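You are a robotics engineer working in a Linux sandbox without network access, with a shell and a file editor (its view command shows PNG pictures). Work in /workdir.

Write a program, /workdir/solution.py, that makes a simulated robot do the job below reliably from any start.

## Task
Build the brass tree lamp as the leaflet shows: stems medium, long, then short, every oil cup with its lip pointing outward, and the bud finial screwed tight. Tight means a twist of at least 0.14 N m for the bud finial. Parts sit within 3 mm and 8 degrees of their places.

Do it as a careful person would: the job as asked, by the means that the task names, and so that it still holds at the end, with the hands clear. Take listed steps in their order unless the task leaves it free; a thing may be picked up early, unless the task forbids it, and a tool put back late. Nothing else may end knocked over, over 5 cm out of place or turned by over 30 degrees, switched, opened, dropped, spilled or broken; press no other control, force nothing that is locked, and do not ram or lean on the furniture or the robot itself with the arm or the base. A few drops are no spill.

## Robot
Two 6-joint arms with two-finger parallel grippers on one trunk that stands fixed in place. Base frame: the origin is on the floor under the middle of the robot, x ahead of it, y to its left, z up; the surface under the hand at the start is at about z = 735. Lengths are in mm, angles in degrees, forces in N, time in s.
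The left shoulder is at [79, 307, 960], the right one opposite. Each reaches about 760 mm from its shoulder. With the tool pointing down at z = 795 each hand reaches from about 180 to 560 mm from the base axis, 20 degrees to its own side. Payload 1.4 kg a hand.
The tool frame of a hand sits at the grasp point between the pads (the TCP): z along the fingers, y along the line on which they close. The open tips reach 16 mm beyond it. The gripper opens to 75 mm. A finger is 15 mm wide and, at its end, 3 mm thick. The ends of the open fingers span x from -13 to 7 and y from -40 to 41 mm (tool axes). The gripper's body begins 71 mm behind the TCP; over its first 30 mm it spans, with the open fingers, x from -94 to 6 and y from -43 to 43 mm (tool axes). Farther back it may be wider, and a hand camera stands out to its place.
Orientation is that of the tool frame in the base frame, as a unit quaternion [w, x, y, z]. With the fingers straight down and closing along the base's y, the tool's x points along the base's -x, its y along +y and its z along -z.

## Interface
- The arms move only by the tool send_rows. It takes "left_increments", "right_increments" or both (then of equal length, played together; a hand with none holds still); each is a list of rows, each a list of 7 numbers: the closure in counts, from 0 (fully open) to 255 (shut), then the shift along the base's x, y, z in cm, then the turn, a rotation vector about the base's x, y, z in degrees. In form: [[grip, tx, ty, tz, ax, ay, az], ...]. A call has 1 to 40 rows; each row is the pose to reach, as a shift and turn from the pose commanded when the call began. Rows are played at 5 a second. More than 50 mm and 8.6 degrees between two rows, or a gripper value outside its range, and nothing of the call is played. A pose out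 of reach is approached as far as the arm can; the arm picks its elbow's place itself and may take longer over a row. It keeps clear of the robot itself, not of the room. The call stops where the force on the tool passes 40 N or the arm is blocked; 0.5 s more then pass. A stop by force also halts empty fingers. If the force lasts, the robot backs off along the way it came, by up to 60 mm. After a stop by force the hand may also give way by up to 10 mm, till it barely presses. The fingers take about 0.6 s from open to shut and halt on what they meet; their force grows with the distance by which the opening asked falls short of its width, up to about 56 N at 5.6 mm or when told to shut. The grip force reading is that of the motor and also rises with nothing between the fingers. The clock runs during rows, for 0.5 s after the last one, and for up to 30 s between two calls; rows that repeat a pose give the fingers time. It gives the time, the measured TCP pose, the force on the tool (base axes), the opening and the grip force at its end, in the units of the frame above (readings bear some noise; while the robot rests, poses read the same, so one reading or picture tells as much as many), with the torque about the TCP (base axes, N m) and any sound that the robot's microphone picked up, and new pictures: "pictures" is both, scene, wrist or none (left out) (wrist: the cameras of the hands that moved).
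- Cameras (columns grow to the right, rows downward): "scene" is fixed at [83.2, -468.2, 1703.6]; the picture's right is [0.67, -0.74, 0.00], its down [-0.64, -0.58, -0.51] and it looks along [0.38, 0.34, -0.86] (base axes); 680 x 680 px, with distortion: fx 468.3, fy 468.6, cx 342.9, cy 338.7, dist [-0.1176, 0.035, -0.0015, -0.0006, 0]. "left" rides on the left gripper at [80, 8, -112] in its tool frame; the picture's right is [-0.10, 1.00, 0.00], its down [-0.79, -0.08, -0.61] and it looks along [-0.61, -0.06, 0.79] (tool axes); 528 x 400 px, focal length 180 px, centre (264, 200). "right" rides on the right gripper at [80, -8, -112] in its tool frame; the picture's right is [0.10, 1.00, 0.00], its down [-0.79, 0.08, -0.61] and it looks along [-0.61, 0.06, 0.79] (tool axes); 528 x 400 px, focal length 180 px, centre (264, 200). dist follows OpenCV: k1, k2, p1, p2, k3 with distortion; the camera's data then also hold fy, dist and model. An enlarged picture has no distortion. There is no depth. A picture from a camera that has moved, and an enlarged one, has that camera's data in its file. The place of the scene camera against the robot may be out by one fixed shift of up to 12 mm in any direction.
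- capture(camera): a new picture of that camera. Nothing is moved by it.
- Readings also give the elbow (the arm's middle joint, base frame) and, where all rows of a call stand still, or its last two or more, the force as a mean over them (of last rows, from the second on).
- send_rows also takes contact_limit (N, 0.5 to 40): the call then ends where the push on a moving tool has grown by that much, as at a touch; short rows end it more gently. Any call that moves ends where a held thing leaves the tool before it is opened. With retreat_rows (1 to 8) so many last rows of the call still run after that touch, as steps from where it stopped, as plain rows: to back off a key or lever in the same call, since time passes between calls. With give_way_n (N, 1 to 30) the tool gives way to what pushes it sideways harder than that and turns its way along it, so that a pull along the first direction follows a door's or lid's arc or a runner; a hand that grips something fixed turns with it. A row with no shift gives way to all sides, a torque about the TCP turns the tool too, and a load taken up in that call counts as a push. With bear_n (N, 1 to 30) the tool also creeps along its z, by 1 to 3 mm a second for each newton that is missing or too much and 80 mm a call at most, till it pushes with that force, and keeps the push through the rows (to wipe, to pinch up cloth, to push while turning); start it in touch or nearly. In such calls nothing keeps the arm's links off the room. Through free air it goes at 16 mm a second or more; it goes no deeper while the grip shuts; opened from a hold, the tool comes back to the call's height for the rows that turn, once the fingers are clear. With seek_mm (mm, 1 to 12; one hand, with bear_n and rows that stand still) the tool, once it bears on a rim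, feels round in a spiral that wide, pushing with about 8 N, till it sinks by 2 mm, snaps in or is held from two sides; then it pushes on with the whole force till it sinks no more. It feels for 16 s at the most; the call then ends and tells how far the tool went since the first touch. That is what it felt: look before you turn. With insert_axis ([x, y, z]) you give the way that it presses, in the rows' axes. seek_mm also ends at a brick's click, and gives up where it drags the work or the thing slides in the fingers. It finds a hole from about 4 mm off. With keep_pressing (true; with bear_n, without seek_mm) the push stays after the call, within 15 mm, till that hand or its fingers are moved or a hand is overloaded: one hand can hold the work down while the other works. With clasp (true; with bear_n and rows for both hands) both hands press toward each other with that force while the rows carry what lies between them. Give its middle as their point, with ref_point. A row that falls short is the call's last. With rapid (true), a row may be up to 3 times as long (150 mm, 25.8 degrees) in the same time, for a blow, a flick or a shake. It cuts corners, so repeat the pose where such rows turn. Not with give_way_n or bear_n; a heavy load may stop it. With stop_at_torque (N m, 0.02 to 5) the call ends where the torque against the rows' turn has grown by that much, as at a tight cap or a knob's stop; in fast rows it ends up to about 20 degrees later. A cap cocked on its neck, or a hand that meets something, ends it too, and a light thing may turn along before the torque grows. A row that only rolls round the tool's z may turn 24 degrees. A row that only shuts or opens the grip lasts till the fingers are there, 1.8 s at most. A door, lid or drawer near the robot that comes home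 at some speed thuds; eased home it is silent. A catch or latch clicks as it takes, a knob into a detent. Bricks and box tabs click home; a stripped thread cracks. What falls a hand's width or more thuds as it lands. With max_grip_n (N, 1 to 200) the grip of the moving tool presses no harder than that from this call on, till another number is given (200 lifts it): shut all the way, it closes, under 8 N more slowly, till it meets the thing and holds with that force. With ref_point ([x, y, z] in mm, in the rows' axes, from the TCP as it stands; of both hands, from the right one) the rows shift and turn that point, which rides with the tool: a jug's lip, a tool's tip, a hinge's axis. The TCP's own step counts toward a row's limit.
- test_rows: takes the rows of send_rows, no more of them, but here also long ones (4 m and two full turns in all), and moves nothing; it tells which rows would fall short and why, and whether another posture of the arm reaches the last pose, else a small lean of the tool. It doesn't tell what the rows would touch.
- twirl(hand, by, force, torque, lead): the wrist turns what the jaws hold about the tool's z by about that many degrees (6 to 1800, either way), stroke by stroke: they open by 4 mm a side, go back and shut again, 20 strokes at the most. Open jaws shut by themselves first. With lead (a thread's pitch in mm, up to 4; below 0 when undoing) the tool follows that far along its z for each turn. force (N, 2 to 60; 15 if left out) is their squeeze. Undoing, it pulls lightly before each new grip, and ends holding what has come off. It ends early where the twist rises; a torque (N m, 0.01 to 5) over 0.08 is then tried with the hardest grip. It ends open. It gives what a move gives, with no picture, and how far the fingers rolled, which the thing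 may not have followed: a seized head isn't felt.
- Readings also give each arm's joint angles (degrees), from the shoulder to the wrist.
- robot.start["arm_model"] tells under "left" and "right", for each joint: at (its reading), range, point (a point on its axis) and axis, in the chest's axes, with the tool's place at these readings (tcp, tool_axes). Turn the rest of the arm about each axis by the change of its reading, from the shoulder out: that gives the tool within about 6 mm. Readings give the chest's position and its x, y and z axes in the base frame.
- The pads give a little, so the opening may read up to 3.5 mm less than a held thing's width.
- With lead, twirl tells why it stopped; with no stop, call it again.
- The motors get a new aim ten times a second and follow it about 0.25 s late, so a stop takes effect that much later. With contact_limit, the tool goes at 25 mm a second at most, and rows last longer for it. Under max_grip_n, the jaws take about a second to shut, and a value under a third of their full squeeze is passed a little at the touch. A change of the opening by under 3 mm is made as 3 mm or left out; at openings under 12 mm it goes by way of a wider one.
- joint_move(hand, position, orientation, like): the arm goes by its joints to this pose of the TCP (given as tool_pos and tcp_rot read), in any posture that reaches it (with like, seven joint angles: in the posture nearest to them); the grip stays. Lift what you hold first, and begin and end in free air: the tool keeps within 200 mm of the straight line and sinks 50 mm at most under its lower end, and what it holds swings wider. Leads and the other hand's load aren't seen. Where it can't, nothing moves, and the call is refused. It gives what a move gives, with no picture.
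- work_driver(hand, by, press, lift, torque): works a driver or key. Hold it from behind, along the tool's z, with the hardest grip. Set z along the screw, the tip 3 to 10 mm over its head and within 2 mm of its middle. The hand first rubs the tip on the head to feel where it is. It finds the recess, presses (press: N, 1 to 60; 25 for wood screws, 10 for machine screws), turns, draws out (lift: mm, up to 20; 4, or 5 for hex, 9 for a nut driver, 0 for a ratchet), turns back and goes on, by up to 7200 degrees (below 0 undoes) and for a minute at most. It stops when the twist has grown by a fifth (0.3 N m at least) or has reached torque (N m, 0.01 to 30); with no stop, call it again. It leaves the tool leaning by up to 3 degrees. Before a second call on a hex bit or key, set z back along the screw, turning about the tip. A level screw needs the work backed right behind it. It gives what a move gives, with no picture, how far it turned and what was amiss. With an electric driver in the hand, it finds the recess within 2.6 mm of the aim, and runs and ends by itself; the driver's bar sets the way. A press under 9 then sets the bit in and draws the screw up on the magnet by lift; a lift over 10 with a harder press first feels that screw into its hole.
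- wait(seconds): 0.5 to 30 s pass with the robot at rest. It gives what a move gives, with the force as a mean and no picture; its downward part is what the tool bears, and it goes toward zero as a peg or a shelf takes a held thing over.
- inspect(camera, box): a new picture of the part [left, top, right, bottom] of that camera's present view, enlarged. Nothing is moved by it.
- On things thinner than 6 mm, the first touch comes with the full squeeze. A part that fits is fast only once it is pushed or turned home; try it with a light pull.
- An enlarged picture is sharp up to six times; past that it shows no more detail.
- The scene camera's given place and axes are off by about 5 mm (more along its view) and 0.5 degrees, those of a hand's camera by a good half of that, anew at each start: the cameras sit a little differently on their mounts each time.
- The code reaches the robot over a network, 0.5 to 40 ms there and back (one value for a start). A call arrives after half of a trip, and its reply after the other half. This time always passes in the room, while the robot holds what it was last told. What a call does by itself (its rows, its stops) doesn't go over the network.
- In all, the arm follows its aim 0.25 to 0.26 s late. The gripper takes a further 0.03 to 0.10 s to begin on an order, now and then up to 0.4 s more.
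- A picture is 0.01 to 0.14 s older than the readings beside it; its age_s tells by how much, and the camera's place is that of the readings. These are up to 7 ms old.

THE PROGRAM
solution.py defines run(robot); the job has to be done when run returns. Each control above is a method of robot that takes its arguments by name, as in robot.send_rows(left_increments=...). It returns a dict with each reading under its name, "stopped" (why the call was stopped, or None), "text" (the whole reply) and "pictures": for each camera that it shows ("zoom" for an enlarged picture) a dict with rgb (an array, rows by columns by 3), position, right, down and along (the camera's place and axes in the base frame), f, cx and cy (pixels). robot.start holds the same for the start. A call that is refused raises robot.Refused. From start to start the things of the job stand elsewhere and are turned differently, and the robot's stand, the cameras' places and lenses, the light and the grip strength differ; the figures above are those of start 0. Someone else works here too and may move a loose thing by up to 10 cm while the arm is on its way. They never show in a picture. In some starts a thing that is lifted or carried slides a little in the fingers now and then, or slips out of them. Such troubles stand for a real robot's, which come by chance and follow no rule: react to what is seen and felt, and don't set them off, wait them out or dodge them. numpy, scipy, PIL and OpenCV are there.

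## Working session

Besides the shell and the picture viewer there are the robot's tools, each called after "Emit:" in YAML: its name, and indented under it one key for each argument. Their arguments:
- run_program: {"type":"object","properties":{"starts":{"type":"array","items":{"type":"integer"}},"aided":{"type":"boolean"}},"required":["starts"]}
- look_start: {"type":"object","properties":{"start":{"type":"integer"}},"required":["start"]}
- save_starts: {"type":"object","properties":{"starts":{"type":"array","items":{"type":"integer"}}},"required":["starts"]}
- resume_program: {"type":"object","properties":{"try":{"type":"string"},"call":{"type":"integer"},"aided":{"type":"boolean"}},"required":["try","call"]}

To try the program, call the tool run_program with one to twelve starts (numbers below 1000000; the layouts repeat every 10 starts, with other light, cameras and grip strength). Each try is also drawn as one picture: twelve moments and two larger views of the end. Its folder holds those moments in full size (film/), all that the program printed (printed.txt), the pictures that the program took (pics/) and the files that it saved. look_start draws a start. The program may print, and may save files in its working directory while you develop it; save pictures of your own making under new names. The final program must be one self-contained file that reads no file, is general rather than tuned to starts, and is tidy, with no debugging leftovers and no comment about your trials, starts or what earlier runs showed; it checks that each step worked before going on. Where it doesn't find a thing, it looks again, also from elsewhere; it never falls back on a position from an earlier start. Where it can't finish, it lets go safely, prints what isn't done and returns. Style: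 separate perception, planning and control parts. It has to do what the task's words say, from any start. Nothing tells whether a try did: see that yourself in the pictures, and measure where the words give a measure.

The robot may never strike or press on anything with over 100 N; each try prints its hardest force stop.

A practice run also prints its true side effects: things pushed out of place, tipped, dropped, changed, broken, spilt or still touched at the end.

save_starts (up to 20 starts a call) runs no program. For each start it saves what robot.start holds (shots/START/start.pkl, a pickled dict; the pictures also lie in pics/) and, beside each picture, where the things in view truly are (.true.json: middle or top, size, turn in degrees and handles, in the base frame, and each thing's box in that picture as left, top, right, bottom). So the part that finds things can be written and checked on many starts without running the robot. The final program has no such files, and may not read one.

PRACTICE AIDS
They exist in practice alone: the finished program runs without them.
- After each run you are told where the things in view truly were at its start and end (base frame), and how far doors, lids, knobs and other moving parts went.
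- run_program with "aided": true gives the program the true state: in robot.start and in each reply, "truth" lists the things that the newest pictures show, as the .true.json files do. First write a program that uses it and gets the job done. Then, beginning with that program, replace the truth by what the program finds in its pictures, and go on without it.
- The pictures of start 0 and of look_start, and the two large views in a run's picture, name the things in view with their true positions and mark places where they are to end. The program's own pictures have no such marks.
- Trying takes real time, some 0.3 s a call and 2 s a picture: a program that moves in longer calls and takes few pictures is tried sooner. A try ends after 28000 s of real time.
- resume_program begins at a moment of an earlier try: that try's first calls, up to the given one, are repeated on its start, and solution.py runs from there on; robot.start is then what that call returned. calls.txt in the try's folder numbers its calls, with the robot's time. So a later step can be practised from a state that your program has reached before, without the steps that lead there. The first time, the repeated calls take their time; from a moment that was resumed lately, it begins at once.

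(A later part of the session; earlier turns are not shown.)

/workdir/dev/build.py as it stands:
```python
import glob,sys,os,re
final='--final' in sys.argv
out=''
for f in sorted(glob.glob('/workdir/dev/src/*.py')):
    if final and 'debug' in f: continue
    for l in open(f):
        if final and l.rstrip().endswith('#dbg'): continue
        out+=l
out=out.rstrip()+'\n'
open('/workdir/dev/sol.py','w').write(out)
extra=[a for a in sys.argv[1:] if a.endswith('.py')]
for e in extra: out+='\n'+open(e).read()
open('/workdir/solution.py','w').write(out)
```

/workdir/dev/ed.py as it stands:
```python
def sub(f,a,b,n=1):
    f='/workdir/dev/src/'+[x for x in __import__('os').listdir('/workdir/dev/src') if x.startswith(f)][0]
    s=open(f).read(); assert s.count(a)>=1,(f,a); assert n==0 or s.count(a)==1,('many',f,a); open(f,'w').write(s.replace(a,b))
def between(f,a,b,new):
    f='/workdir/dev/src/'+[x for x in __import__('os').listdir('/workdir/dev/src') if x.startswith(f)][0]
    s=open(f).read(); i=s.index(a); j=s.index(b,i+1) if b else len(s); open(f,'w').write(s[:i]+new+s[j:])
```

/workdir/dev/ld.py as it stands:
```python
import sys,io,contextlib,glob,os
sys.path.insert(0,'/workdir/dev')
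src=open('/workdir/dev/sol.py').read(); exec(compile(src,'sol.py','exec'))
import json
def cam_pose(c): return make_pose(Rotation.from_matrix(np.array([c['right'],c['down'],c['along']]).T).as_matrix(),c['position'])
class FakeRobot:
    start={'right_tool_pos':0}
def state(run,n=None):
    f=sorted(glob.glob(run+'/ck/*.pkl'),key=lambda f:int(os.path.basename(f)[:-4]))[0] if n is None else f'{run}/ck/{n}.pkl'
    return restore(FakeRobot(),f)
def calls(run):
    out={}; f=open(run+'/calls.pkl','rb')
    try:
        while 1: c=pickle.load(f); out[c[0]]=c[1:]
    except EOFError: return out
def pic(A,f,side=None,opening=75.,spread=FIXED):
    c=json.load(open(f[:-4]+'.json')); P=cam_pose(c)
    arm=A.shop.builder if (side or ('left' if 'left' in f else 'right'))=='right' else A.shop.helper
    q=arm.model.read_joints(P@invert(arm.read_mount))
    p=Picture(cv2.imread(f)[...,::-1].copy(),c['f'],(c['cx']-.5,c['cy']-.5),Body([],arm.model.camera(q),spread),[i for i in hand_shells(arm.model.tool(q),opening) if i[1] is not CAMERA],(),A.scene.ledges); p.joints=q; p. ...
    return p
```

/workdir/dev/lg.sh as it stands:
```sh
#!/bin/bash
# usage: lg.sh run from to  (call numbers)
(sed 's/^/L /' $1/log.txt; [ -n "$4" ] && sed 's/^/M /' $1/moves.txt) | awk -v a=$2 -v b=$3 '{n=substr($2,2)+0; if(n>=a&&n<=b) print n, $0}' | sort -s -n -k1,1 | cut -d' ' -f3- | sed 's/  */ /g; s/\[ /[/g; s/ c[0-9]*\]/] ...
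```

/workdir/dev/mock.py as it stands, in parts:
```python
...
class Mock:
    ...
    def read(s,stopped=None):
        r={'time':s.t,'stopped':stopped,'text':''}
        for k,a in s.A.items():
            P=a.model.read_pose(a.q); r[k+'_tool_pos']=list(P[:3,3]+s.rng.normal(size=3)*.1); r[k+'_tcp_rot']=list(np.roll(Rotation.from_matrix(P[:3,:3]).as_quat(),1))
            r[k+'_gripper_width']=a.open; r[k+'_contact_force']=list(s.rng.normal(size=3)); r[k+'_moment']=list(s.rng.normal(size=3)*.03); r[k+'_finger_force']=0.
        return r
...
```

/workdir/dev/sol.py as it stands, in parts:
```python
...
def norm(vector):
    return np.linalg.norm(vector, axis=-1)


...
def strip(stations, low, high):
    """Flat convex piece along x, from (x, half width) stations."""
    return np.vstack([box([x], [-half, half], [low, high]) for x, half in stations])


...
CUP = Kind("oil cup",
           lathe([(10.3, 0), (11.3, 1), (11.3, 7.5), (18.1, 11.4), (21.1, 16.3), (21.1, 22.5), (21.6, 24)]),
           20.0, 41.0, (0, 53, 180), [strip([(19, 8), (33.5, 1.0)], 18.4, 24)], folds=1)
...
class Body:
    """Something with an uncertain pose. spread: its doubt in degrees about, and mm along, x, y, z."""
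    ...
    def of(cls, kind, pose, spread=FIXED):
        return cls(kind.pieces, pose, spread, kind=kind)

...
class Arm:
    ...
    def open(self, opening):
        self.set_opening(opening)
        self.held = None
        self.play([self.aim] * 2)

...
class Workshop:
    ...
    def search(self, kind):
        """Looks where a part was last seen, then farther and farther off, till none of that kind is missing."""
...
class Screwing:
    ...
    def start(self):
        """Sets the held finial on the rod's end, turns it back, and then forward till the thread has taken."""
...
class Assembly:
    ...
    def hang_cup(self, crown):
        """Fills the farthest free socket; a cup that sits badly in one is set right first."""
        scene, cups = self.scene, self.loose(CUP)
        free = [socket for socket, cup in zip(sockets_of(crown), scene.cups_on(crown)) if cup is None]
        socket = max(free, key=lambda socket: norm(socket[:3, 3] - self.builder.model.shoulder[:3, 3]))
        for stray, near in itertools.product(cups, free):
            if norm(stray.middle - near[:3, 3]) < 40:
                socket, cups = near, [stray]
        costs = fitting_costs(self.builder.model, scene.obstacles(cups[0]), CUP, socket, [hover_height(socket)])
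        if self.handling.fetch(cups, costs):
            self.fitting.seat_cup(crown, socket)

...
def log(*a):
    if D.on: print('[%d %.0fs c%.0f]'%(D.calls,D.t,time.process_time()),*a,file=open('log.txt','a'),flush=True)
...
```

```bash
cd /workdir/dev; sed -n '/^def sockets_of/,$p' src/d_planning.py
```

```text
def sockets_of(crown):
    """The poses of a crown's cups, each with its lip outward."""
    count = crown.kind.folds if crown.kind.reach else 0
    return [crown.pose @ turn("z", 360.0 * k / count) @ shift(crown.kind.reach, 0, SOCKET_FLOOR) for k in range(count)]


def sits_well(part, pose):
    """Whether a part that is measured at the pose is in its place on the lamp."""
    error = twist_between(part.pose, pose)
    if part.kind is CUP:
        return norm(error[:2]) < 6 and abs(error[2]) < 5.5 and norm(error[3:5]) < 4 and abs(error[5]) < 3.5
    return norm(error[3:5]) < 7 and abs(error[5]) < 6


class Grasps:
    """All the grasps of one kind of part, as a table of tool poses in the part's frame.

    Rows go round the part's axis. Columns pitch the hand against that axis; the last two take the part by its ends.
    """

    def __init__(self, kind):
        self.kind = kind
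        across = shift(0, 0, kind.grip_height) @ tool_attitude(0.0, PITCHES)
        by_ends = shift(kind.middle) @ tool_attitude(0.0, 90.0) @ turn("z", [90.0, -90.0])
        self.poses = turn("z", AROUND)[:, None] @ np.concatenate([across, by_ends]) @ shift(-GRIP_POINT)
        self.widths = np.tile(np.r_[[kind.grip_width] * len(PITCHES), kind.height, kind.height], (len(AROUND), 1))
        self.openings = np.minimum(self.widths + 15, MAX_OPENING)
        extras = Obstacles([], kind.extra_clusters)
        room = np.min([extras.clearance(hand_shells(self.poses.reshape(-1, 4, 4), openings.ravel()))
                       for openings in (self.openings, self.widths)], 0)
        self.costs = crowding_cost(room).reshape(self.widths.shape) / 2
        self.costs[:, -2:] += 4 if 90 in kind.tilts else np.inf

    def merged(self, costs):
        """Each grasp's least cost among those that the part's symmetry makes equal to it."""
        if self.kind.reversible:
            across = np.roll(costs[:, :-2], len(PITCHES) // 2, 1)
            costs = np.minimum(costs, np.hstack([across, costs[:, :-3:-1]]))
        folds = self.kind.folds or len(AROUND)
        return np.tile(costs.reshape(folds, -1, costs.shape[1]).min(0), (folds, 1))


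def hover_height(pose):
    """The height at which the hand waits over a part at this pose."""
    return max(HOVER_Z, pose[2, 3] + 65)


def grip_z(tools):
    return apply(tools, GRIP_POINT[None])[..., 0, 2]


def raised(tools, height):
    """The tool poses lifted till their grip points are at that height at least."""
    return shift(0.0, 0.0, np.maximum(height - grip_z(tools), 0)) @ tools


def crowding_cost(clearance, least=LEAST_ROOM):
    room = np.maximum(clearance - least, 0)
    return np.where(room > 0, 60 / (room + 2) - 60 / (CLEAR_ENOUGH - least + 2), np.inf)


@functools.cache
def grasps_of(kind):
    return Grasps(kind)


def tool_costs(model, obstacles, tools, openings, heights, least_room=LEAST_ROOM):
    """How awkward each tool pose is, the way up to each of the heights (of the grip point) included."""
    joints = np.array([model.joints_for(raised(tools, height)) for height in (0, *heights)])
    leeway = model.leeway(joints).min(0)
    room = np.where(leeway > least_room + 3, CLEAR_ENOUGH, least_room)
    for level in joints:
        live = room > least_room
        room[live] = np.minimum(room[live], obstacles.clearance(model.shells(level[live], openings[live])))
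    posture = np.nan_to_num((joints[0, :, 4] / 60) ** 2 + (joints[0, :, 5] / 120) ** 2)
    return crowding_cost(room, least_room) + 12 / np.clip(leeway, 0.5, 15) + posture + 8 * np.abs(tools[:, 2, 1])


def grasp_costs(model, obstacles, kind, pose, heights=None, slant=np.eye(4)):
    """The table of costs for holding a part at that pose with each of its grasps.

    A cup is hard to measure from the side, so grasps that bring the camera low cost more for it.
    """
    grasps = grasps_of(kind)
    tools = pose @ grasps.poses @ slant
    live = np.isfinite(grasps.costs).any(0) & (np.abs(tools[..., 2, 1]) < 0.55) & (tools[..., 2, 2] < 0.1)
    costs = np.full(live.shape, np.inf)
    costs[live] = tool_costs(model, obstacles, tools[live], grasps.openings[live], heights or [hover_height(pose)])
    grazing = np.degrees(np.arcsin(-tools[..., 2, 0].clip(-1, 0))) - 33
    return costs + 0.3 * np.maximum(grazing, 0) * (kind is CUP)


def fitting_costs(model, obstacles, kind, pose, heights):
    """The same for fitting a part. Grasps from which the camera cannot look under it cost more."""
    camera_rise = (pose @ grasps_of(kind).poses)[..., 2, 0]
    blind = 8 * np.maximum(camera_rise, 0) if kind is CUP else 60 * np.maximum(camera_rise + 0.4, 0)
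    return 2 * grasp_costs(model, obstacles, kind, pose, heights) + blind


def picking_costs(model, obstacles, part):
    """The same for taking a part, with the table of grasps: where it is hard to get at, they may slant a little."""
    grasps = grasps_of(part.kind)
    slants, tables = [np.eye(4)], [grasp_costs(model, obstacles, part.kind, part.pose) + grasps.costs]
    if tables[0].min() > 10 and norm(part.middle - model.shoulder[:3, 3]) < 720:
        for twist in box((-5, 0, 5), (-3, 0, 3), (-5, 0, 5)):
            slants.append(nudge(shift(GRIP_POINT), np.r_[twist, 0, 0, 0]) @ shift(-GRIP_POINT))
            costs = grasp_costs(model, obstacles, part.kind, part.pose, slant=slants[-1])
            tables.append(costs + grasps.costs + norm(twist) / 3)
    return np.min(tables, 0), grasps.poses @ np.array(slants)[np.argmin(tables, 0)]


class Move:
    """One arm takes the part with a grasp, and carries it to a stop on the way or, with none, to its goal.

    falls: the part is meant to tip over when it is let go at the stop.
    """

    def __init__(self, arm, part, grasp, index, cost, stop, falls=False):
        grasps = grasps_of(part.kind)
        self.arm, self.part, self.grasp, self.cost, self.stop, self.falls = arm, part, grasp, cost, stop, falls
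        self.width, self.opening = grasps.widths[index], grasps.openings[index]


def free_spots(scene, obstacles, kind, arms, margin):
    """Places, well apart, with level room for a part; those handy for all the arms come first."""
    table_end = scene.work_board.pose[1, 3] - TABLE_END
    spots = box(np.arange(280, 560, 12.0), np.arange(table_end + kind.radius + 60, 300, 12.0), [BOARD_Z])
    room = (cdist(spots[:, :2], obstacles.centres[:, :2]) - obstacles.radii / 2).min(1) - kind.radius
    reach = cdist(spots[:, :2], [arm.model.shoulder[:2, 3] for arm in arms])
    awkward = (((reach - 390) / 90) ** 2).max(1) - np.minimum(room, 90) / 25
    chosen = []
    for index in np.argsort(awkward):
        spot, edge = spots[index], scene.edge_distance(spots[index])
        level = edge < -margin or edge > kind.radius + 8
        if room[index] > 15 and level and all(norm(spot - other) > 70 for other in chosen):
            chosen.append(spot)
            yield np.r_[spot[:2], scene.support(spot)]


def resting_at(kind, attitudes, spot):
    """The poses in which a part, turned like the attitudes, rests with its middle over the spot."""
    centred = shift(-apply(attitudes, kind.middle[None])[..., 0, :]) @ attitudes
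    return shift(spot - UP * apply(centred, kind.corners)[..., 2:].min(-2)) @ centred


def nearest_equal(kind, pose, actual):
    """Of the poses that the part's symmetry makes equal to this one, the nearest to the actual pose."""
    equals = kind.equals(pose)
    return equals[np.argmin(norm(twist_between(actual, equals)))]


def upright_stops(scene, obstacles, part, arms):
    """Stops at which the part stands, as (pose, {arm: table of costs})."""
    kind, merged = part.kind, grasps_of(part.kind).merged
    spots = list(itertools.islice(free_spots(scene, obstacles, kind, arms, 20), 12))
    for spot in spots[:2] + [spot for spot in spots[2:] if spot[2] == BOARD_Z][:2]:
        tables = {arm: grasp_costs(arm.model, obstacles, kind, shift(spot)) for arm in arms}
        for row in range(len(AROUND) // kind.folds if kind.folds else 1):
            yield shift(spot) @ turn("z", AROUND[row]), {arm: merged(np.roll(tables[arm], -row, 0)) for arm in arms}


def lying_stops(scene, obstacles, part, arms):
    """Stops at which the part lies as it does now, but in a better place and direction."""
    kind, merged = part.kind, grasps_of(part.kind).merged
    for spot in itertools.islice(free_spots(scene, obstacles, kind, arms, 40), 1):
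        outward = bearing(spot - arms[-1].model.shoulder[:3, 3]) - bearing(part.pose[:3, 2])
        for angle in np.arange(0, 180 if kind.reversible else 360, 45):
            pose = resting_at(kind, turn("z", outward + angle) @ part.pose, spot)
            yield pose, {arm: merged(grasp_costs(arm.model, obstacles, kind, pose)) for arm in arms}


def plan_tipping(scene, cup, picks, holds):
    """The cheapest move that lays an upturned cup on its side, from where it falls onto its foot or its flank."""
    obstacles, moves = scene.obstacles(cup), []
    tools = tool_attitude(AROUND[::2, None], np.arange(-50, 60, 6.0)).reshape(-1, 4, 4)
    for arm, costs in picks.items():
        spots = list(itertools.islice(free_spots(scene, obstacles, CUP, [arm], 50), 2))
        bests = [(row, column) for column in range(costs.shape[1]) for row in np.argsort(costs[:, column])[:3]]
        for index, spot, fall in itertools.product(bests, spots, (2, 12)):
            grasp = holds[arm][index]
            attitudes = tools @ invert(grasp)
            attitudes = attitudes[(tilt_of(attitudes) < 104) & (attitudes[:, 2, 0] > -0.3)]
            if np.isfinite(costs[index]) and len(attitudes):
                poses = resting_at(CUP, attitudes, spot + fall * UP)
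                openings = np.full(len(poses), CUP.grip_width + 16)
                total = tool_costs(arm.model, obstacles, poses @ grasp, openings, [HOVER_Z]) + tilt_of(poses) / 4
                total += costs[index] + fall / 2
                moves.append(Move(arm, cup, grasp, index, total.min(), poses[np.argmin(total)], falls=True))
    return min((move for move in moves if np.isfinite(move.cost)), key=lambda move: move.cost, default=None)


def plan_move(scene, part, goal_costs, builder, helper, early=False):
    """The first move of the cheapest chain of moves to a goal at which the builder's grasps cost so much.

    early: the part is to wait at a stop that stays within reach when the lamp is built.
    """
    kind, grasps = part.kind, grasps_of(part.kind)
    arms = [builder] if part.middle[1] < scene.parts_board.pose[1, 3] - 330 else [builder, helper]
    picks, holds = {}, {}
    for arm in arms:
        picks[arm], holds[arm] = picking_costs(arm.model, scene.obstacles(part), part)
        tools = part.pose @ holds[arm]
        for failed in scene.failed_grasps:
            alike = (norm(tools[..., :3, :3] - failed[:3, :3]).sum(-1) < 0.9) & (norm((tools - failed)[..., :3, 3]) < 30)
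            picks[arm] += 5 * alike
    if kind is CUP and tilt_of(part.pose) > 120:
        return plan_tipping(scene, part, picks, holds)
    never = np.full(goal_costs.shape, np.inf)
    to_goal = {builder: grasps.merged(goal_costs), helper: never}
    by_stops = {arm: never for arm in arms}
    next_stop = {arm: np.zeros(goal_costs.shape, int) for arm in arms}
    stops, least = [], min(pick.min() for pick in picks.values()) + goal_costs.min()

    def cheapest():
        moves = []
        for arm in arms:
            for ahead in [by_stops[arm]] + ([] if early else [to_goal[arm]]):
                costs = picks[arm] + ahead
                index = np.unravel_index(np.argmin(costs), costs.shape)
                if np.isfinite(costs[index]):
                    stop = stops[next_stop[arm][index]][0] if ahead is by_stops[arm] else None
                    moves.append(Move(arm, part, holds[arm][index], index, costs[index], stop))
        return min(moves, key=lambda move: move.cost, default=None)

    for more_stops in (upright_stops, lying_stops)[:2 if tilt_of(part.pose) > 30 else 1]:
        move = cheapest()
        if move is not None and move.cost <= least + STOP_COST * (2 if stops else 1):
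            break
        stops += more_stops(scene, (scene.finished() if early else scene).obstacles(part), part, arms)
        for _, (number, (pose, tables)) in itertools.product(range(2), enumerate(stops)):
            rest = min((tables[arm] + grasps.costs + np.minimum(to_goal[arm], by_stops[arm])).min() for arm in arms)
            for arm in arms:
                costs = tables[arm] + rest + STOP_COST * (1 if tilt_of(pose) < 1 else 1.5)
                next_stop[arm][costs < by_stops[arm]] = number
                by_stops[arm] = np.minimum(by_stops[arm], costs)
    return cheapest()


def best_placing(model, obstacles, poses, in_hand, opening, heights=(HOVER_Z,)):
    """Of several poses for a held part, the one that the arm reaches best; None if it reaches none."""
    tools = poses @ invert(in_hand)
    costs = tool_costs(model, obstacles, tools, np.full(len(tools), opening), heights, least_room=-2.5)
    return poses[np.argmin(costs)] if np.isfinite(costs.min()) else None


def turning_range(model, obstacles, tool, point, opening):
    """The least and the greatest angle by which the hand can swing about the upright line through the point."""
    angles = np.arange(-180, 181, 3.0)
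    joints = model.joints_for(turn_about(point, angles) @ tool)
    free = model.leeway(joints) > 3
    free[free] = obstacles.clearance(model.shells(joints[free], opening)) > 1
    barred = np.r_[-183, angles[~free], 183]
    return min(barred[barred <= 0].max() + 3, 0), max(barred[barred >= 0].min() - 3, 0)


def plan_stroke(model, obstacles, finial, opening, like=None):
    """The widest clockwise swing of a hand that holds the standing finial, as (first tool pose, angle).

    like: a tool pose whose pitch is to be kept.
    """
    strokes, point = [], finial.pose[:3, 3] + FINIAL.grip_height * UP
    for pitch in (12, 16, 20, 24, 28, 34, 42) if like is None else [180 - tilt_of(like)]:
        tool = shift(point) @ tool_attitude(bearing(point - model.shoulder[:3, 3]), pitch) @ shift(-GRIP_POINT)
        least, greatest = turning_range(model, obstacles, tool, point, opening)
        strokes.append((turn_about(point, greatest) @ tool, greatest - least))
    return max(strokes, key=lambda stroke: stroke[1])


def plan_view(model, obstacles, joints, target, azimuth, pitch, distance, roll=None):
    """Joints that show the target in the camera's free field, seen as nearly as may be from that way and distance."""
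    grid = np.array(list(itertools.product((0, 15, -15, 30, -30, 50, -50, 75, -75), (0, 10, -10, 20, -20, 35),
                                           (1, 0.8, 1.25, 1.6), (0, 30, -30, 60, -60, 90, -90), (10, 22))))
    side, rise, stretch, spin, aim = grid.T
    rays = tool_attitude(azimuth + side, pitch + rise)
    tools = (shift(target) @ rays @ shift(0.0, 0.0, -distance * stretch) @ turn("z", spin + (roll or 0))
             @ turn("y", aim) @ shift(-model.mount[:3, 3]))
    options = model.joints_for(tools)
    costs = ((side / 25) ** 2 + (rise / 14) ** 2 + (np.log(stretch) / 0.3) ** 2
             + (spin / (80 if roll is None else 25)) ** 2 + np.nan_to_num(np.abs(options - joints).max(1)) / 100)
    ranked = [i for i in np.argsort(costs) if model.leeway(options[i]) > 4]
    for batch in np.array_split(ranked, len(ranked) // 100 + 1):
        if len(batch):
            room = obstacles.clearance(model.shells(options[batch], MAX_OPENING))
            total = costs[batch] + obstacles.blocking(model.camera(options[batch])[:, :3, 3], target) / 2
            if room.max() >= CLEAR_ENOUGH:
                return options[batch[np.argmin(np.where(room >= CLEAR_ENOUGH, total, np.inf))]]
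    return None


def straight_path(model, start, end, step=5.0):
    """Joints along the straight way between two tool poses."""
    twist = twist_between(start, end)
    shares = np.linspace(0, 1, int(max(norm(twist[3:]), 4 * norm(twist[:3])) / step) + 2)
    return model.joints_for(np.array([nudge(start, twist * share) for share in shares]))


def clear_way(model, obstacles, tool, opening):
    """The shift by which an open hand best gets clear of what is between its fingers."""
    back, level = -tool[:3, 2], -heading(bearing(tool[:3, 1]) - 90)
    ways = [60 * back, 60 * UP + 30 * back, 45 * UP, 45 * UP + 45 * level, 20 * UP + 60 * level]
    paths = [straight_path(model, tool, shift(way) @ tool) for way in ways]
    rooms = [obstacles.clearance(model.shells(path, opening)).clip(-3, 6).mean() if model.leeway(path[1:]).min() > 1 else -9
             for path in paths]
    return ways[np.argmax(np.round(rooms, 1))]


def via_postures(model, end):
    """Postures through which the arm may come to, or leave, the end of a path."""
    tool = model.tool(end)
    backed = [model.joints_for(shift(way) @ tool)
              for way in (50 * UP, 110 * UP, 200 * UP, -60 * tool[:3, 2], -130 * tool[:3, 2])]
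    folded = [np.r_[end[0], lean, elbow, wrist, end[4:] * share]
              for lean, elbow, wrist in ((-10, 85, 55), (-15, 110, 70), (-25, 80, 45)) for share in (1, 0)]
    aside = [posture + [swing, 0, 0, 0, 0, 0] for posture in (end, backed[0], backed[3], backed[4]) for swing in (-14, 14)]
    return backed + folded + aside


def plan_travel(model, obstacles, start, goal, shells, room, scatter=0):
    """A path of joints that keeps that much room, less near its ends; None if there is no way.

    shells(joints) tells the solids of the arm and of what it holds.
    scatter: how many postures are drawn by chance round each end, besides the usual ones.
    """
    nodes = [node for end in (start, goal) for node in via_postures(model, end)]
    nodes += [end + CHANCE.normal(size=6) * spread for end in (start, goal) for spread in np.linspace(4, 25, scatter)]
    nodes = np.array([node for node in nodes if model.leeway(node) > 2])
    nodes = [start, goal, *nodes[obstacles.clearance(shells(nodes), room) > min(room, 30) / 3]]
    ends = model.tool(np.array([start, goal]))[:, :3, 3]
    room_at_ends = obstacles.clearance(shells(np.array([start, goal])), room)

    def is_free(a, b):
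        joints = np.linspace(a, b, int(np.abs(a - b).max() / 2) + 2)
        wanted = (room_at_ends + cdist(model.tool(joints)[:, :3, 3], ends) * room / 250).min(1)
        return (obstacles.clearance(shells(joints), room) > np.minimum(wanted, room) - 2).all()

    queue, done = [(0.0, 0.0, [0])], set()
    while queue:
        _, length, route = heapq.heappop(queue)
        last = route[-1]
        if last in done or (last != 0 and not is_free(nodes[route[-2]], nodes[last])):
            continue
        if last == 1:
            return np.array([nodes[i] for i in route])
        done.add(last)
        for i in set(range(len(nodes))) - done:
            longer = length + np.abs(nodes[i] - nodes[last]).max() + 5
            heapq.heappush(queue, (longer + np.abs(nodes[i] - goal).max(), longer, route + [i]))
    return None
```

```bash
cd /workdir/dev; ls ../cases/018_start33 | grep -E "_3[23][0-9]\.pkl" | sort -t_ -k2 -n | tr '\n' ' ';  ls ../cases/018_start36 | grep -E "_3[345][0-9]\.pkl" | sort -t_ -k2 -n | tr '\n' ' '; N=2 python3 ev2.py 018_start33 326 look_in_hand; cp ../view/a.png ../view/b.png; PRE=1 N=4 python3 ev2.py 018_start36 343; cd ..; dev/lg.sh runs/018_start33 620 780 | grep -v "fit learn\|line up\|sight" | cut -c1-170
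```

```text
look_in_hand_324.pkl look_in_hand_326.pkl sight_329.pkl sight_332.pkl look_in_hand_338.pkl look_in_hand_340.pkl sees_331.pkl sees_333.pkl sight_343.pkl sight_346.pkl sight_355.pkl sees_359.pkl (12, 8, 6, 4, 3, 3) [array([ 415.51, -371.25,  870.9 ])] [np.float64(0.62)]
(12, 8, 6, 4, 3, 3) [array([ 421.59, -368.83,  869.2 ])] [np.float64(0.42)]
(12, 8, 6, 4, 3, 3) [array([ 420.84, -368.54,  869.89])] [np.float64(0.56)]
(12, 8, 6, 4, 3, 3) [array([ 413.21, -371.97,  872.34])] [np.float64(0.54)]
(12, 8, 6, 4, 3, 3) [array([ 411.81, -372.73,  873.15])] [np.float64(0.63)]
(12, 8, 6, 4, 3, 3) [array([ 417.17, -370.79,  871.  ])] [np.float64(0.44)]
(12, 8, 5) [array([ 424.41, -204.37,  854.68]), array([ 482.32, -262.14,  830.68])] [np.float64(0.77), np.float64(0.92)]
(8, 6, 4, 3, 3) [array([ 424.63, -204.49,  854.44]), array([ 482.28, -262.01,  830.68])] [np.float64(0.59), np.float64(0.96)]
[623 770s] CHECK oil cup 0.83 0.92 [0.53 0.37 -10.08 -0.81 -0.45 0.92] base [-0.4 -1.33 -0.88 2.2 1.49 1.13]
[626 777s] CHECK oil cup 0.68 0.87 [0.49 1.75 -14.11 -0.05 -0.53 -0.63] base [-1. -0.14 -1.08 1.23 1.96 1.99]
[628 779s] CHECK oil cup 0.88 0.91 [1.38 0.8 -11.04 -1.4 -1.52 1.75] base [-1.08 -1.22 -1.06 2.52 3.53 -0.15]
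[630 783s] CHECK oil cup 0.82 0.92 [-2.75 -2.05 -9.87 -1.06 0.28 2.88] base [1.65 -0.32 -0.32 -1.14 0.07 0.6]
[630 783s] SETBACK the oil cup did not stay in its place 
[630 783s] ==== CKPT setting a cup on the three-armed crown
[630 783s] MOVE oil cup(447,-362 t3) r c6 a=16 wp=15 az=44 -> goal
[633 787s] look oil cup 0.80 [0.54 -0.22 3.97 0.64 1.31 0.39]
[635 788s] look oil cup 0.77 [0.32 0.03 5.8 0.92 -0.52 -1.1]
[638 794s] gripped oil cup width 40.5 of 41.0 [-0.11 -0. 0.04 -0.44 0.22 0.28]
[639 795s] STOPPED row 4 (right hand): the held thing left the tool; the commanded pose is now the measured one
[639 795s] SETBACK the oil cup slipped out of the fingers 
[639 795s] ==== CKPT setting a cup on the three-armed crown
[718 895s] MOVE oil cup(330,213 t55) l c21 a=-24 wp=33 az=53 -> (304,77 t0)
[721 898s] look oil cup 0.90 [-1.63 0.93 0.83 -0.51 -1.23 -1.1]
[723 900s] look oil cup 0.94 [0.91 -1.05 -0.57 -0.11 -0.22 0.6]
[726 905s] gripped oil cup width 41.1 of 41.0 [-0.3 -0.34 0.04 -0.42 -0.16 0.73]
[728 907s] in hand oil cup 0.91 [0.25 -0.78 -0.16 1.08 0.15 -0.03] width 41.1
[733 913s] in hand oil cup 0.95 [0.68 -1.37 -0.24 -0.21 -0.15 -0.62] width 41.1
[736 916s] down F [-0.5 0.3 -1.4] M [-0.04 0. -0.01] lag [-0.2 -0.14 0.05 0.8 0.1 1.3]
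[740 919s] look oil cup 0.94 [-0.01 -0.08 0.89 -0.31 0.01 2.58]
[740 919s] MOVE oil cup(304,77 t0) r c5 a=16 wp=16 az=41 -> goal
[744 931s] look oil cup 0.58 [-0.34 0.17 -0.49 1.42 -4.11 -2.11]
[746 933s] look oil cup 0.57 [-0.04 0.54 1.42 -0.02 -0.35 0.92]
[749 939s] gripped oil cup width 41.7 of 41.0 [0.1 0.15 0.25 -0.67 0.89 0.87]
[751 940s] in hand oil cup 0.67 [0.09 -0.51 2.03 1.12 -0.01 -4.08] width 41.7
[753 947s] in hand oil cup 0.51 [-0.17 1.58 2.92 0.1 -0.24 -0.45] width 41.7
[760 955s] SETBACK the oil cup and its place are not to be seen 
[760 955s] ==== CKPT setting a cup on the three-armed crown
[765 961s] in hand oil cup 0.65 [1.72 0.13 1.03 3.38 -0.3 -3.77] width 41.7
[768 965s] down F [0.5 -0.5 -2.1] M [-0.05 0.02 -0.02] lag [0.04 -0.12 0.25 0.3 -0.3 1.]
[772 968s] look oil cup 0.90 [-0.26 -0.21 3.08 0.37 -1.1 2.61]
[775 976s] fit find_foot [0.83]
[776 976s] fit find_foot [0.89]
[778 978s] CHECK oil cup 0.73 0.91 [0.31 -2.83 -7.22 1.74 -0.8 0.36] base [-0.74 -0.44 -0.9 -0.68 1.33 0.08]
[780 980s] CHECK oil cup 0.83 0.84 [2.47 2.47 -6.16 4.51 -4.2 0.25] base [-2.45 -3.45 -4. -1.76 3.95 -0.34]
```

View /workdir/view/b.png

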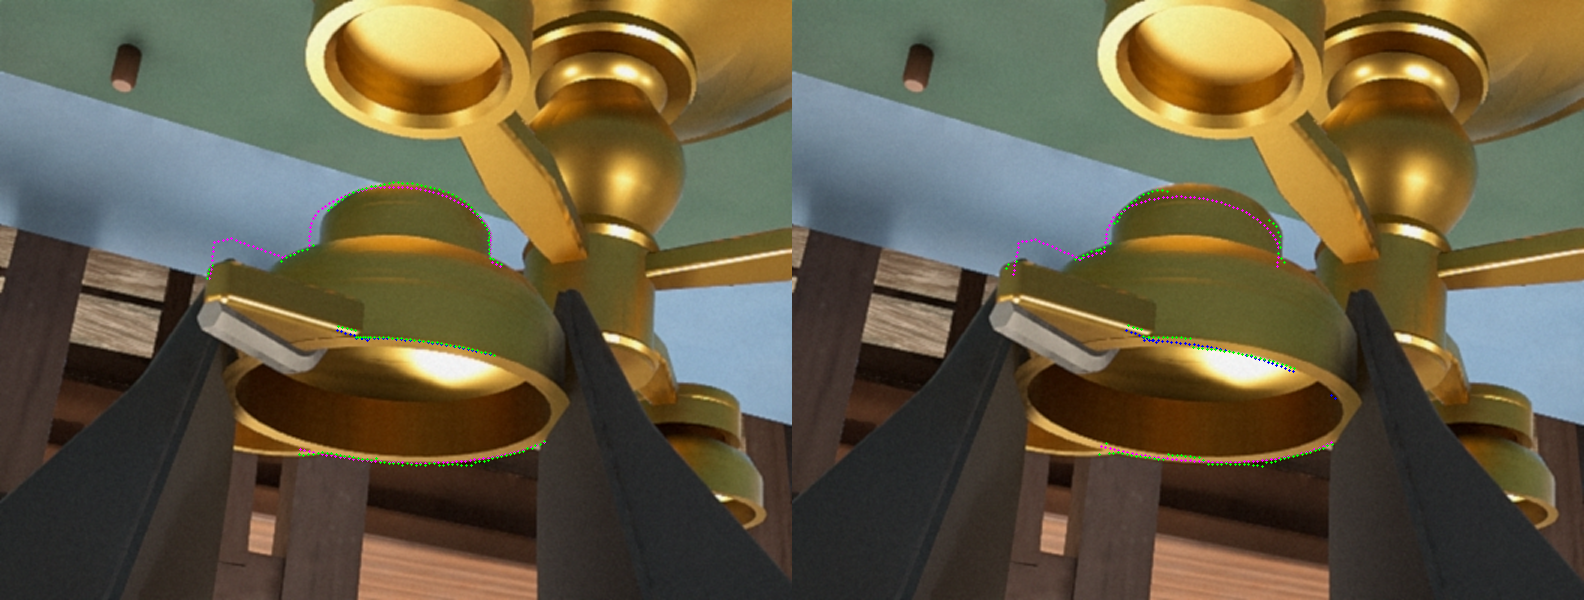

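View /workdir/view/a.png

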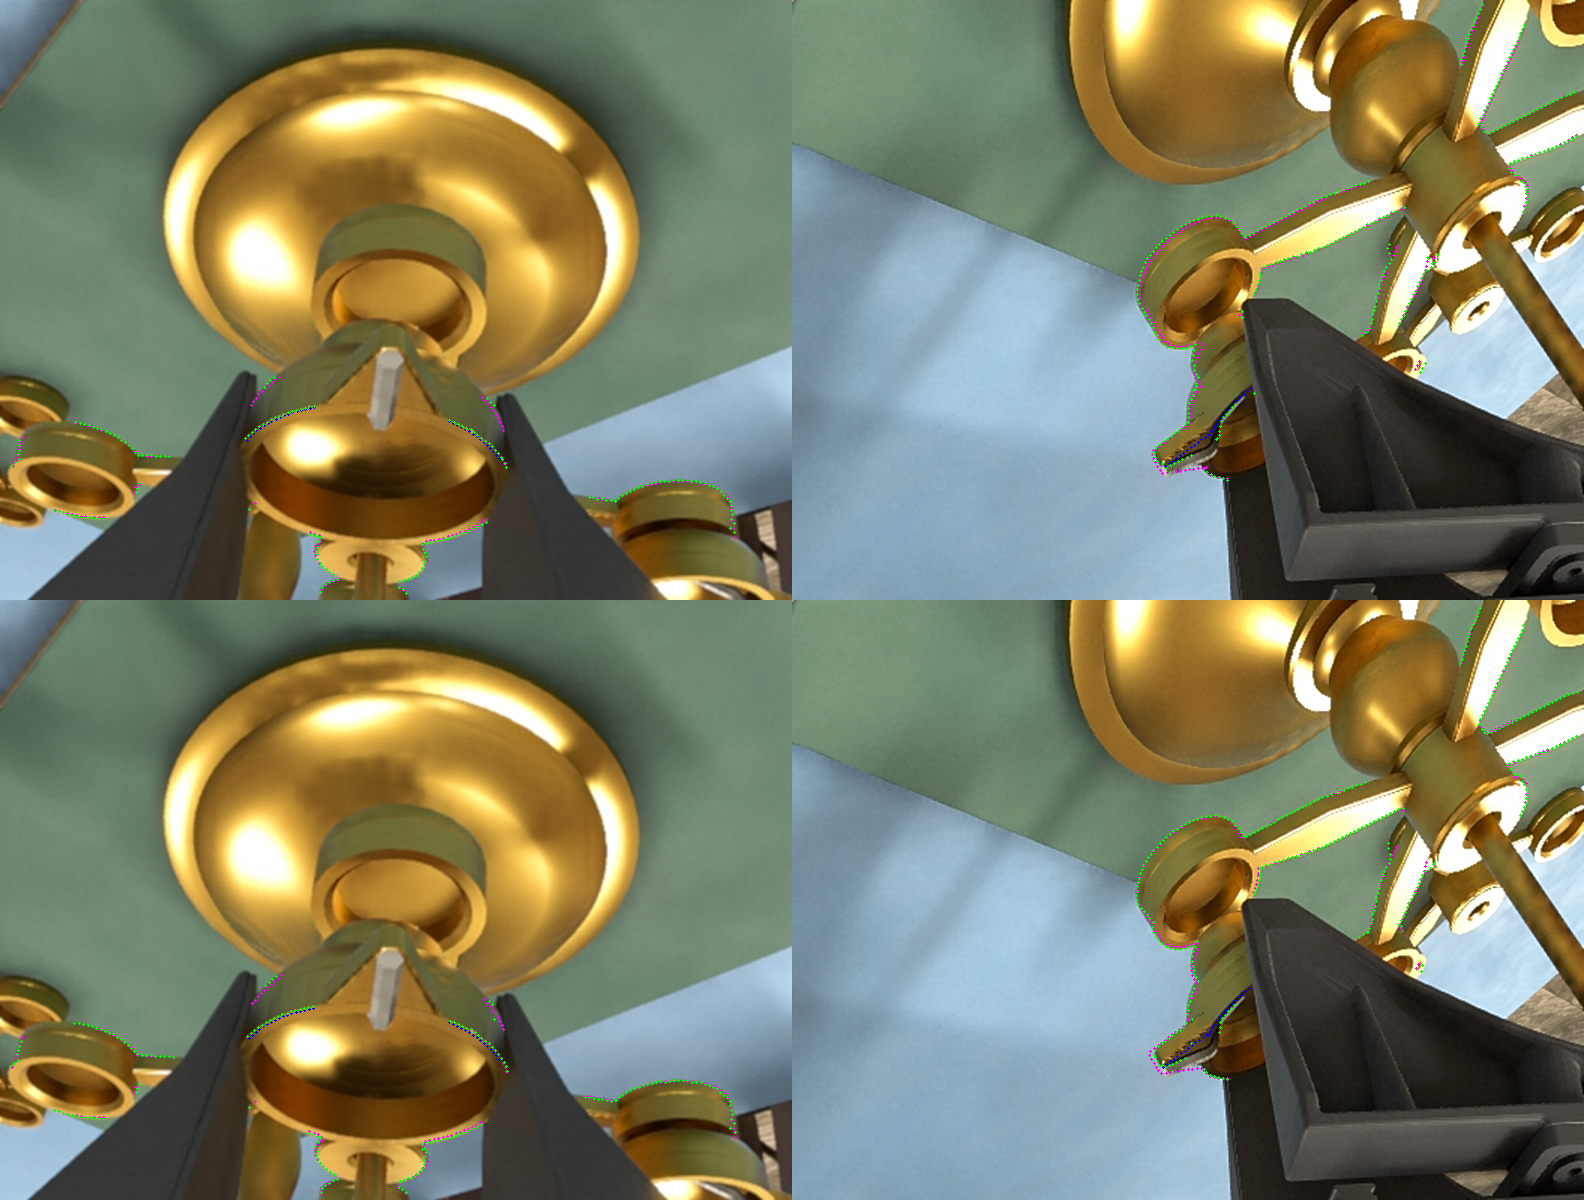

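```bash
cd /workdir/dev; cat > e1.py <<'EOF'
from ed import *
sub('g_','''            if norm(stray.middle - near[:3, 3]) < 40:
                socket, cups = near, [stray]
''','''            if norm(stray.middle - near[:3, 3]) < 40:
                socket, cups = near, [stray]
                self.fitting.unchecked = crown, Body.of(CUP, socket)
''')
EOF
python3 e1.py; python3 build.py
cat > v1.py <<'EOF'
import inspect
src=open('/workdir/dev/sol.py').read()
def patch(name,a,b,cls=None):
    i=src.index(('    ' if cls else '')+'def '+name+'('); import re,textwrap
    j=re.search(r'\n\n(    def |\ndef |\nclass |\n# )',src[i:]).start()+i
    s=textwrap.dedent(src[i:j]); assert a in s,(name,a); g=sys.modules['ld'].__dict__; l={}
    exec(s.replace(a,b),g,l)
    if cls: setattr(g[cls],name,l[name])
    else: g[name]=l[name]
EOF
f(){ echo "== $1"; X="exec(open('v1.py').read());$1" python3 ev6.py cup 30 31 33 34 36 38 | grep -v "^33 750\|^33 879" | cut -c1-150| tail -${2:-12}; }
(f "patch('align_side_view','np.linspace(-8, 8, 17)','np.linspace(-3, 3, 7)')" > /tmp/a1.txt &
f "patch('sight','if self.side_view:','if False:','Fitting')" > /tmp/a2.txt; wait); cat /tmp/a1.txt /tmp/a2.txt
```

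```text
== patch('align_side_view','np.linspace(-8, 8, 17)','np.linspace(-3, 3, 7)')
30 311 pick +4 l +1 l +2 s +2 s +2 s +1 s +2 | [-1.2  1.   2.9  2.1 53.1 -2.2 -0.5]
33 164 pick -1 l -1 l +1 s +1 s +2 s +1 | [ 2.2  0.   0.5  1.9 58.8  2.4 -0.4]
33 324 pick +0 l -1 l -6 s -5 s -4 | [ 0.7  1.1  1.8 -4.5 56.1 -0.2 -0.2]
33 592 pick +0 l -0 l -0 s -0 s +0 s -1 s +0 s -0 s +0 | [ 0.5 -1.   2.3 -0.1 52.   0.8  0.2]
33 981 pick +0 l -2 l -2 s -2 s -1 s -2 s -2 | [ 0.5 -1.   2.6 -2.5 53.6  0.1  1. ]
36 338 pick -1 l +1 l +1 s +1 s +0 | [-2.2  1.2  3.   0.7 52.7  0.3 -0.2]
38 241 pick -1 l -1 l -0 s -1 s -0 s -1 | [-0.3 -1.2  2.4  0.3 51.4 -1.6 -1.1]
38 667 pick +0 l +0 l -0 s +1 s +0 s -0 s +0 | [ 1.2 -1.2  0.9  0.3 53.9 -1.  -0.1]
45 depth across z yaw match tilt baseyaw
mean [ 0.31 -0.15  2.37  0.84 62.96 -0.08 -0.02] 
sd [1.01 0.95 2.75 2.41 7.49 1.75 0.42] 
max [ 3.28  3.05 15.77 10.62 75.3   7.73  1.06]
== patch('sight','if self.side_view:','if False:','Fitting')
36 338 pick -1 l +1 l +1 s +1 s +1 | [-3.2  1.1  3.5  0.5 74.5  0.4  0.1]
36 509 pick -2 l -0 l -0 s +0 s +0 s +0 | [-3.2  0.6  4.4 -0.1 74.7 -0.4  0.5]
36 563 pick +1 l +1 l +1 s +1 s +1 s +1 | [-1.8  1.1  2.8  1.5 76.   0.1 -0.2]
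38 241 pick -1 l -1 l -0 s -1 s -0 s -1 | [-2.7 -1.2  3.6  0.5 52.6 -1.2 -1.2]
38 347 pick -1 l +0 l +1 s +1 s +0 s +1 s +1 s +1 | [-2.   1.   3.5  0.4 66.6  0.4  0.6]
38 425 pick -0 l -0 l -1 s -1 s -2 s -1 | [-1.7 -1.1  2.7 -0.9 59.2  0.3 -0. ]
38 611 pick -1 l +0 l +0 s +0 s +0 s +0 | [-2.1 -0.5  2.1 -0.3 62.  -1.6  0.4]
38 667 pick +0 l +0 l -0 s +1 s +0 s -0 s +0 | [-2.1 -0.1  4.5  0.3 50.4  1.2 -0.2]
45 depth across z yaw match tilt baseyaw
mean [-1.33 -0.12  3.38  0.69 68.31  0.11  0.14] 
sd [ 2.35  0.95  3.62  2.52 11.7   1.87  0.48] 
max [ 7.03  2.93 18.12 11.19 86.22  7.74  1.4 ]
```

```bash
cd /workdir; python3 - <<'EOF'
import re,glob,numpy as np
for f in sorted(glob.glob('runs/01[78]_*/log.txt')):
    for l in open(f):
        if ' in hand ' in l:
            v=np.array([float(x) for x in re.search(r'\[([^\]]*)\] width',l).group(1).split()])
            if np.linalg.norm(v[:3])>5 or np.linalg.norm(v[3:])>4.5: print(f[5:16],l.strip()[:130])
EOF
```

```text
017_start22 [270 350s c52] in hand oil cup 0.70 [ 2.77  4.12  1.73  0.8   0.22 -2.36] width 40.5
017_start25 [499 623s c64] in hand oil cup 0.94 [-0.03  6.97  0.    4.46 -0.01  4.34] width 40.2
017_start25 [525 650s c65] in hand oil cup 0.92 [-4.74  2.52 -0.98  0.94  1.65 -0.81] width 41.0
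017_start29 [120 169s c44] in hand bud finial 0.56 [-3.19  1.88 -5.11  1.94  1.88 -0.11] width 26.4
017_start29 [353 440s c63] in hand oil cup 0.73 [-4.38  4.14  1.1  -0.1   0.76  0.79] width 40.5
018_start31 [151 209s c32] in hand bud finial 0.40 [-1.14  0.54 -0.92 -4.28 -0.21  4.62] width 26.6
018_start31 [264 353s c39] in hand oil cup 0.67 [-1.15 -0.34  0.49 -4.37  1.25  3.41] width 42.0
018_start31 [266 358s c40] in hand oil cup 0.62 [-1.41  3.97 -1.9   4.55 -1.13 -4.47] width 42.0
018_start31 [554 693s c62] in hand oil cup 0.69 [-4.75  3.57  0.86 -0.48  0.83  1.18] width 40.3
018_start31 [602 754s c66] in hand oil cup 0.72 [ 0.33  0.31  1.49  3.49  0.35 -3.48] width 41.2
018_start31 [665 832s c73] in hand short stem 0.47 [-0.23  0.64  0.52 -2.09  0.16  4.25] width 32.5
018_start33 [165 221s c37] in hand oil cup 0.62 [-0.47  4.66 -1.93 -0.08 -0.05 -1.68] width 42.3
018_start33 [201 264s c40] in hand oil cup 0.72 [ 1.94 -4.95  1.27  4.23 -0.26 -2.05] width 40.5
018_start33 [353 444s c69] in hand oil cup 0.68 [-4.08  3.55  1.77  0.74  0.78  1.1 ] width 40.5
018_start33 [765 961s c133] in hand oil cup 0.65 [ 1.72  0.13  1.03  3.38 -0.3  -3.77] width 41.7
018_start33 [882 1091s c147] in hand oil cup 0.60 [ 1.84 -0.91 -1.77 -3.18  0.34  3.67] width 41.4
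018_start33 [982 1195s c161] in hand oil cup 0.62 [-2.91  3.42  1.83 -0.65  0.3   5.93] width 40.2
018_start34 [71 108s c33] in hand medium stem 0.77 [ 0.25 -0.42 -0.16 -3.89  0.05 -2.63] width 37.0
018_start34 [370 456s c59] in hand oil cup 0.72 [-4.39  2.48  1.88  0.87  0.73 -0.68] width 40.5
018_start34 [424 516s c62] in hand long stem 0.73 [ 0.01 -0.79 -0.02 -0.32 -0.2  -4.56] width 31.5
018_start36 [162 236s c37] in hand bud finial 0.87 [-5.33 -0.16 -4.71 -0.72 -2.29 -0.21] width 25.4
018_start36 [316 426s c50] in hand oil cup 0.69 [ 0.27  0.59  1.43  3.53  0.46 -3.6 ] width 40.5
018_start36 [372 497s c55] in hand oil cup 0.70 [-4.19  3.14 -0.85 -0.23  0.77  0.41] width 40.5
018_start36 [458 596s c60] in hand three-armed crown 0.83 [2.27 0.44 1.45 4.51 0.24 2.94] width 26.7
018_start36 [546 702s c69] in hand oil cup 0.74 [-1.47  5.43  1.08 -0.99 -0.    2.09] width 40.5
018_start36 [1247 1711s c196] in hand oil cup 0.65 [-0.71  3.44 -1.16  3.12 -0.86 -3.87] width 40.8
018_start36 [1372 1886s c237] in hand oil cup 0.69 [-0.28  4.51  1.24  2.01 -0.54 -3.99] width 41.0
018_start38 [244 332s c43] in hand oil cup 0.62 [-1.19  2.76  0.22  3.34  0.01 -4.67] width 42.0
018_start38 [297 388s c46] in hand oil cup 0.69 [ 0.01  0.05  2.34 -3.51  0.74  2.73] width 42.2
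018_start38 [299 393s c47] in hand oil cup 0.68 [-2.11  3.68 -2.4   4.05 -0.61 -3.94] width 42.2
018_start38 [589 708s c73] in hand oil cup 0.69 [-4.73  2.91  2.26  0.7   0.85  0.23] width 40.5
```

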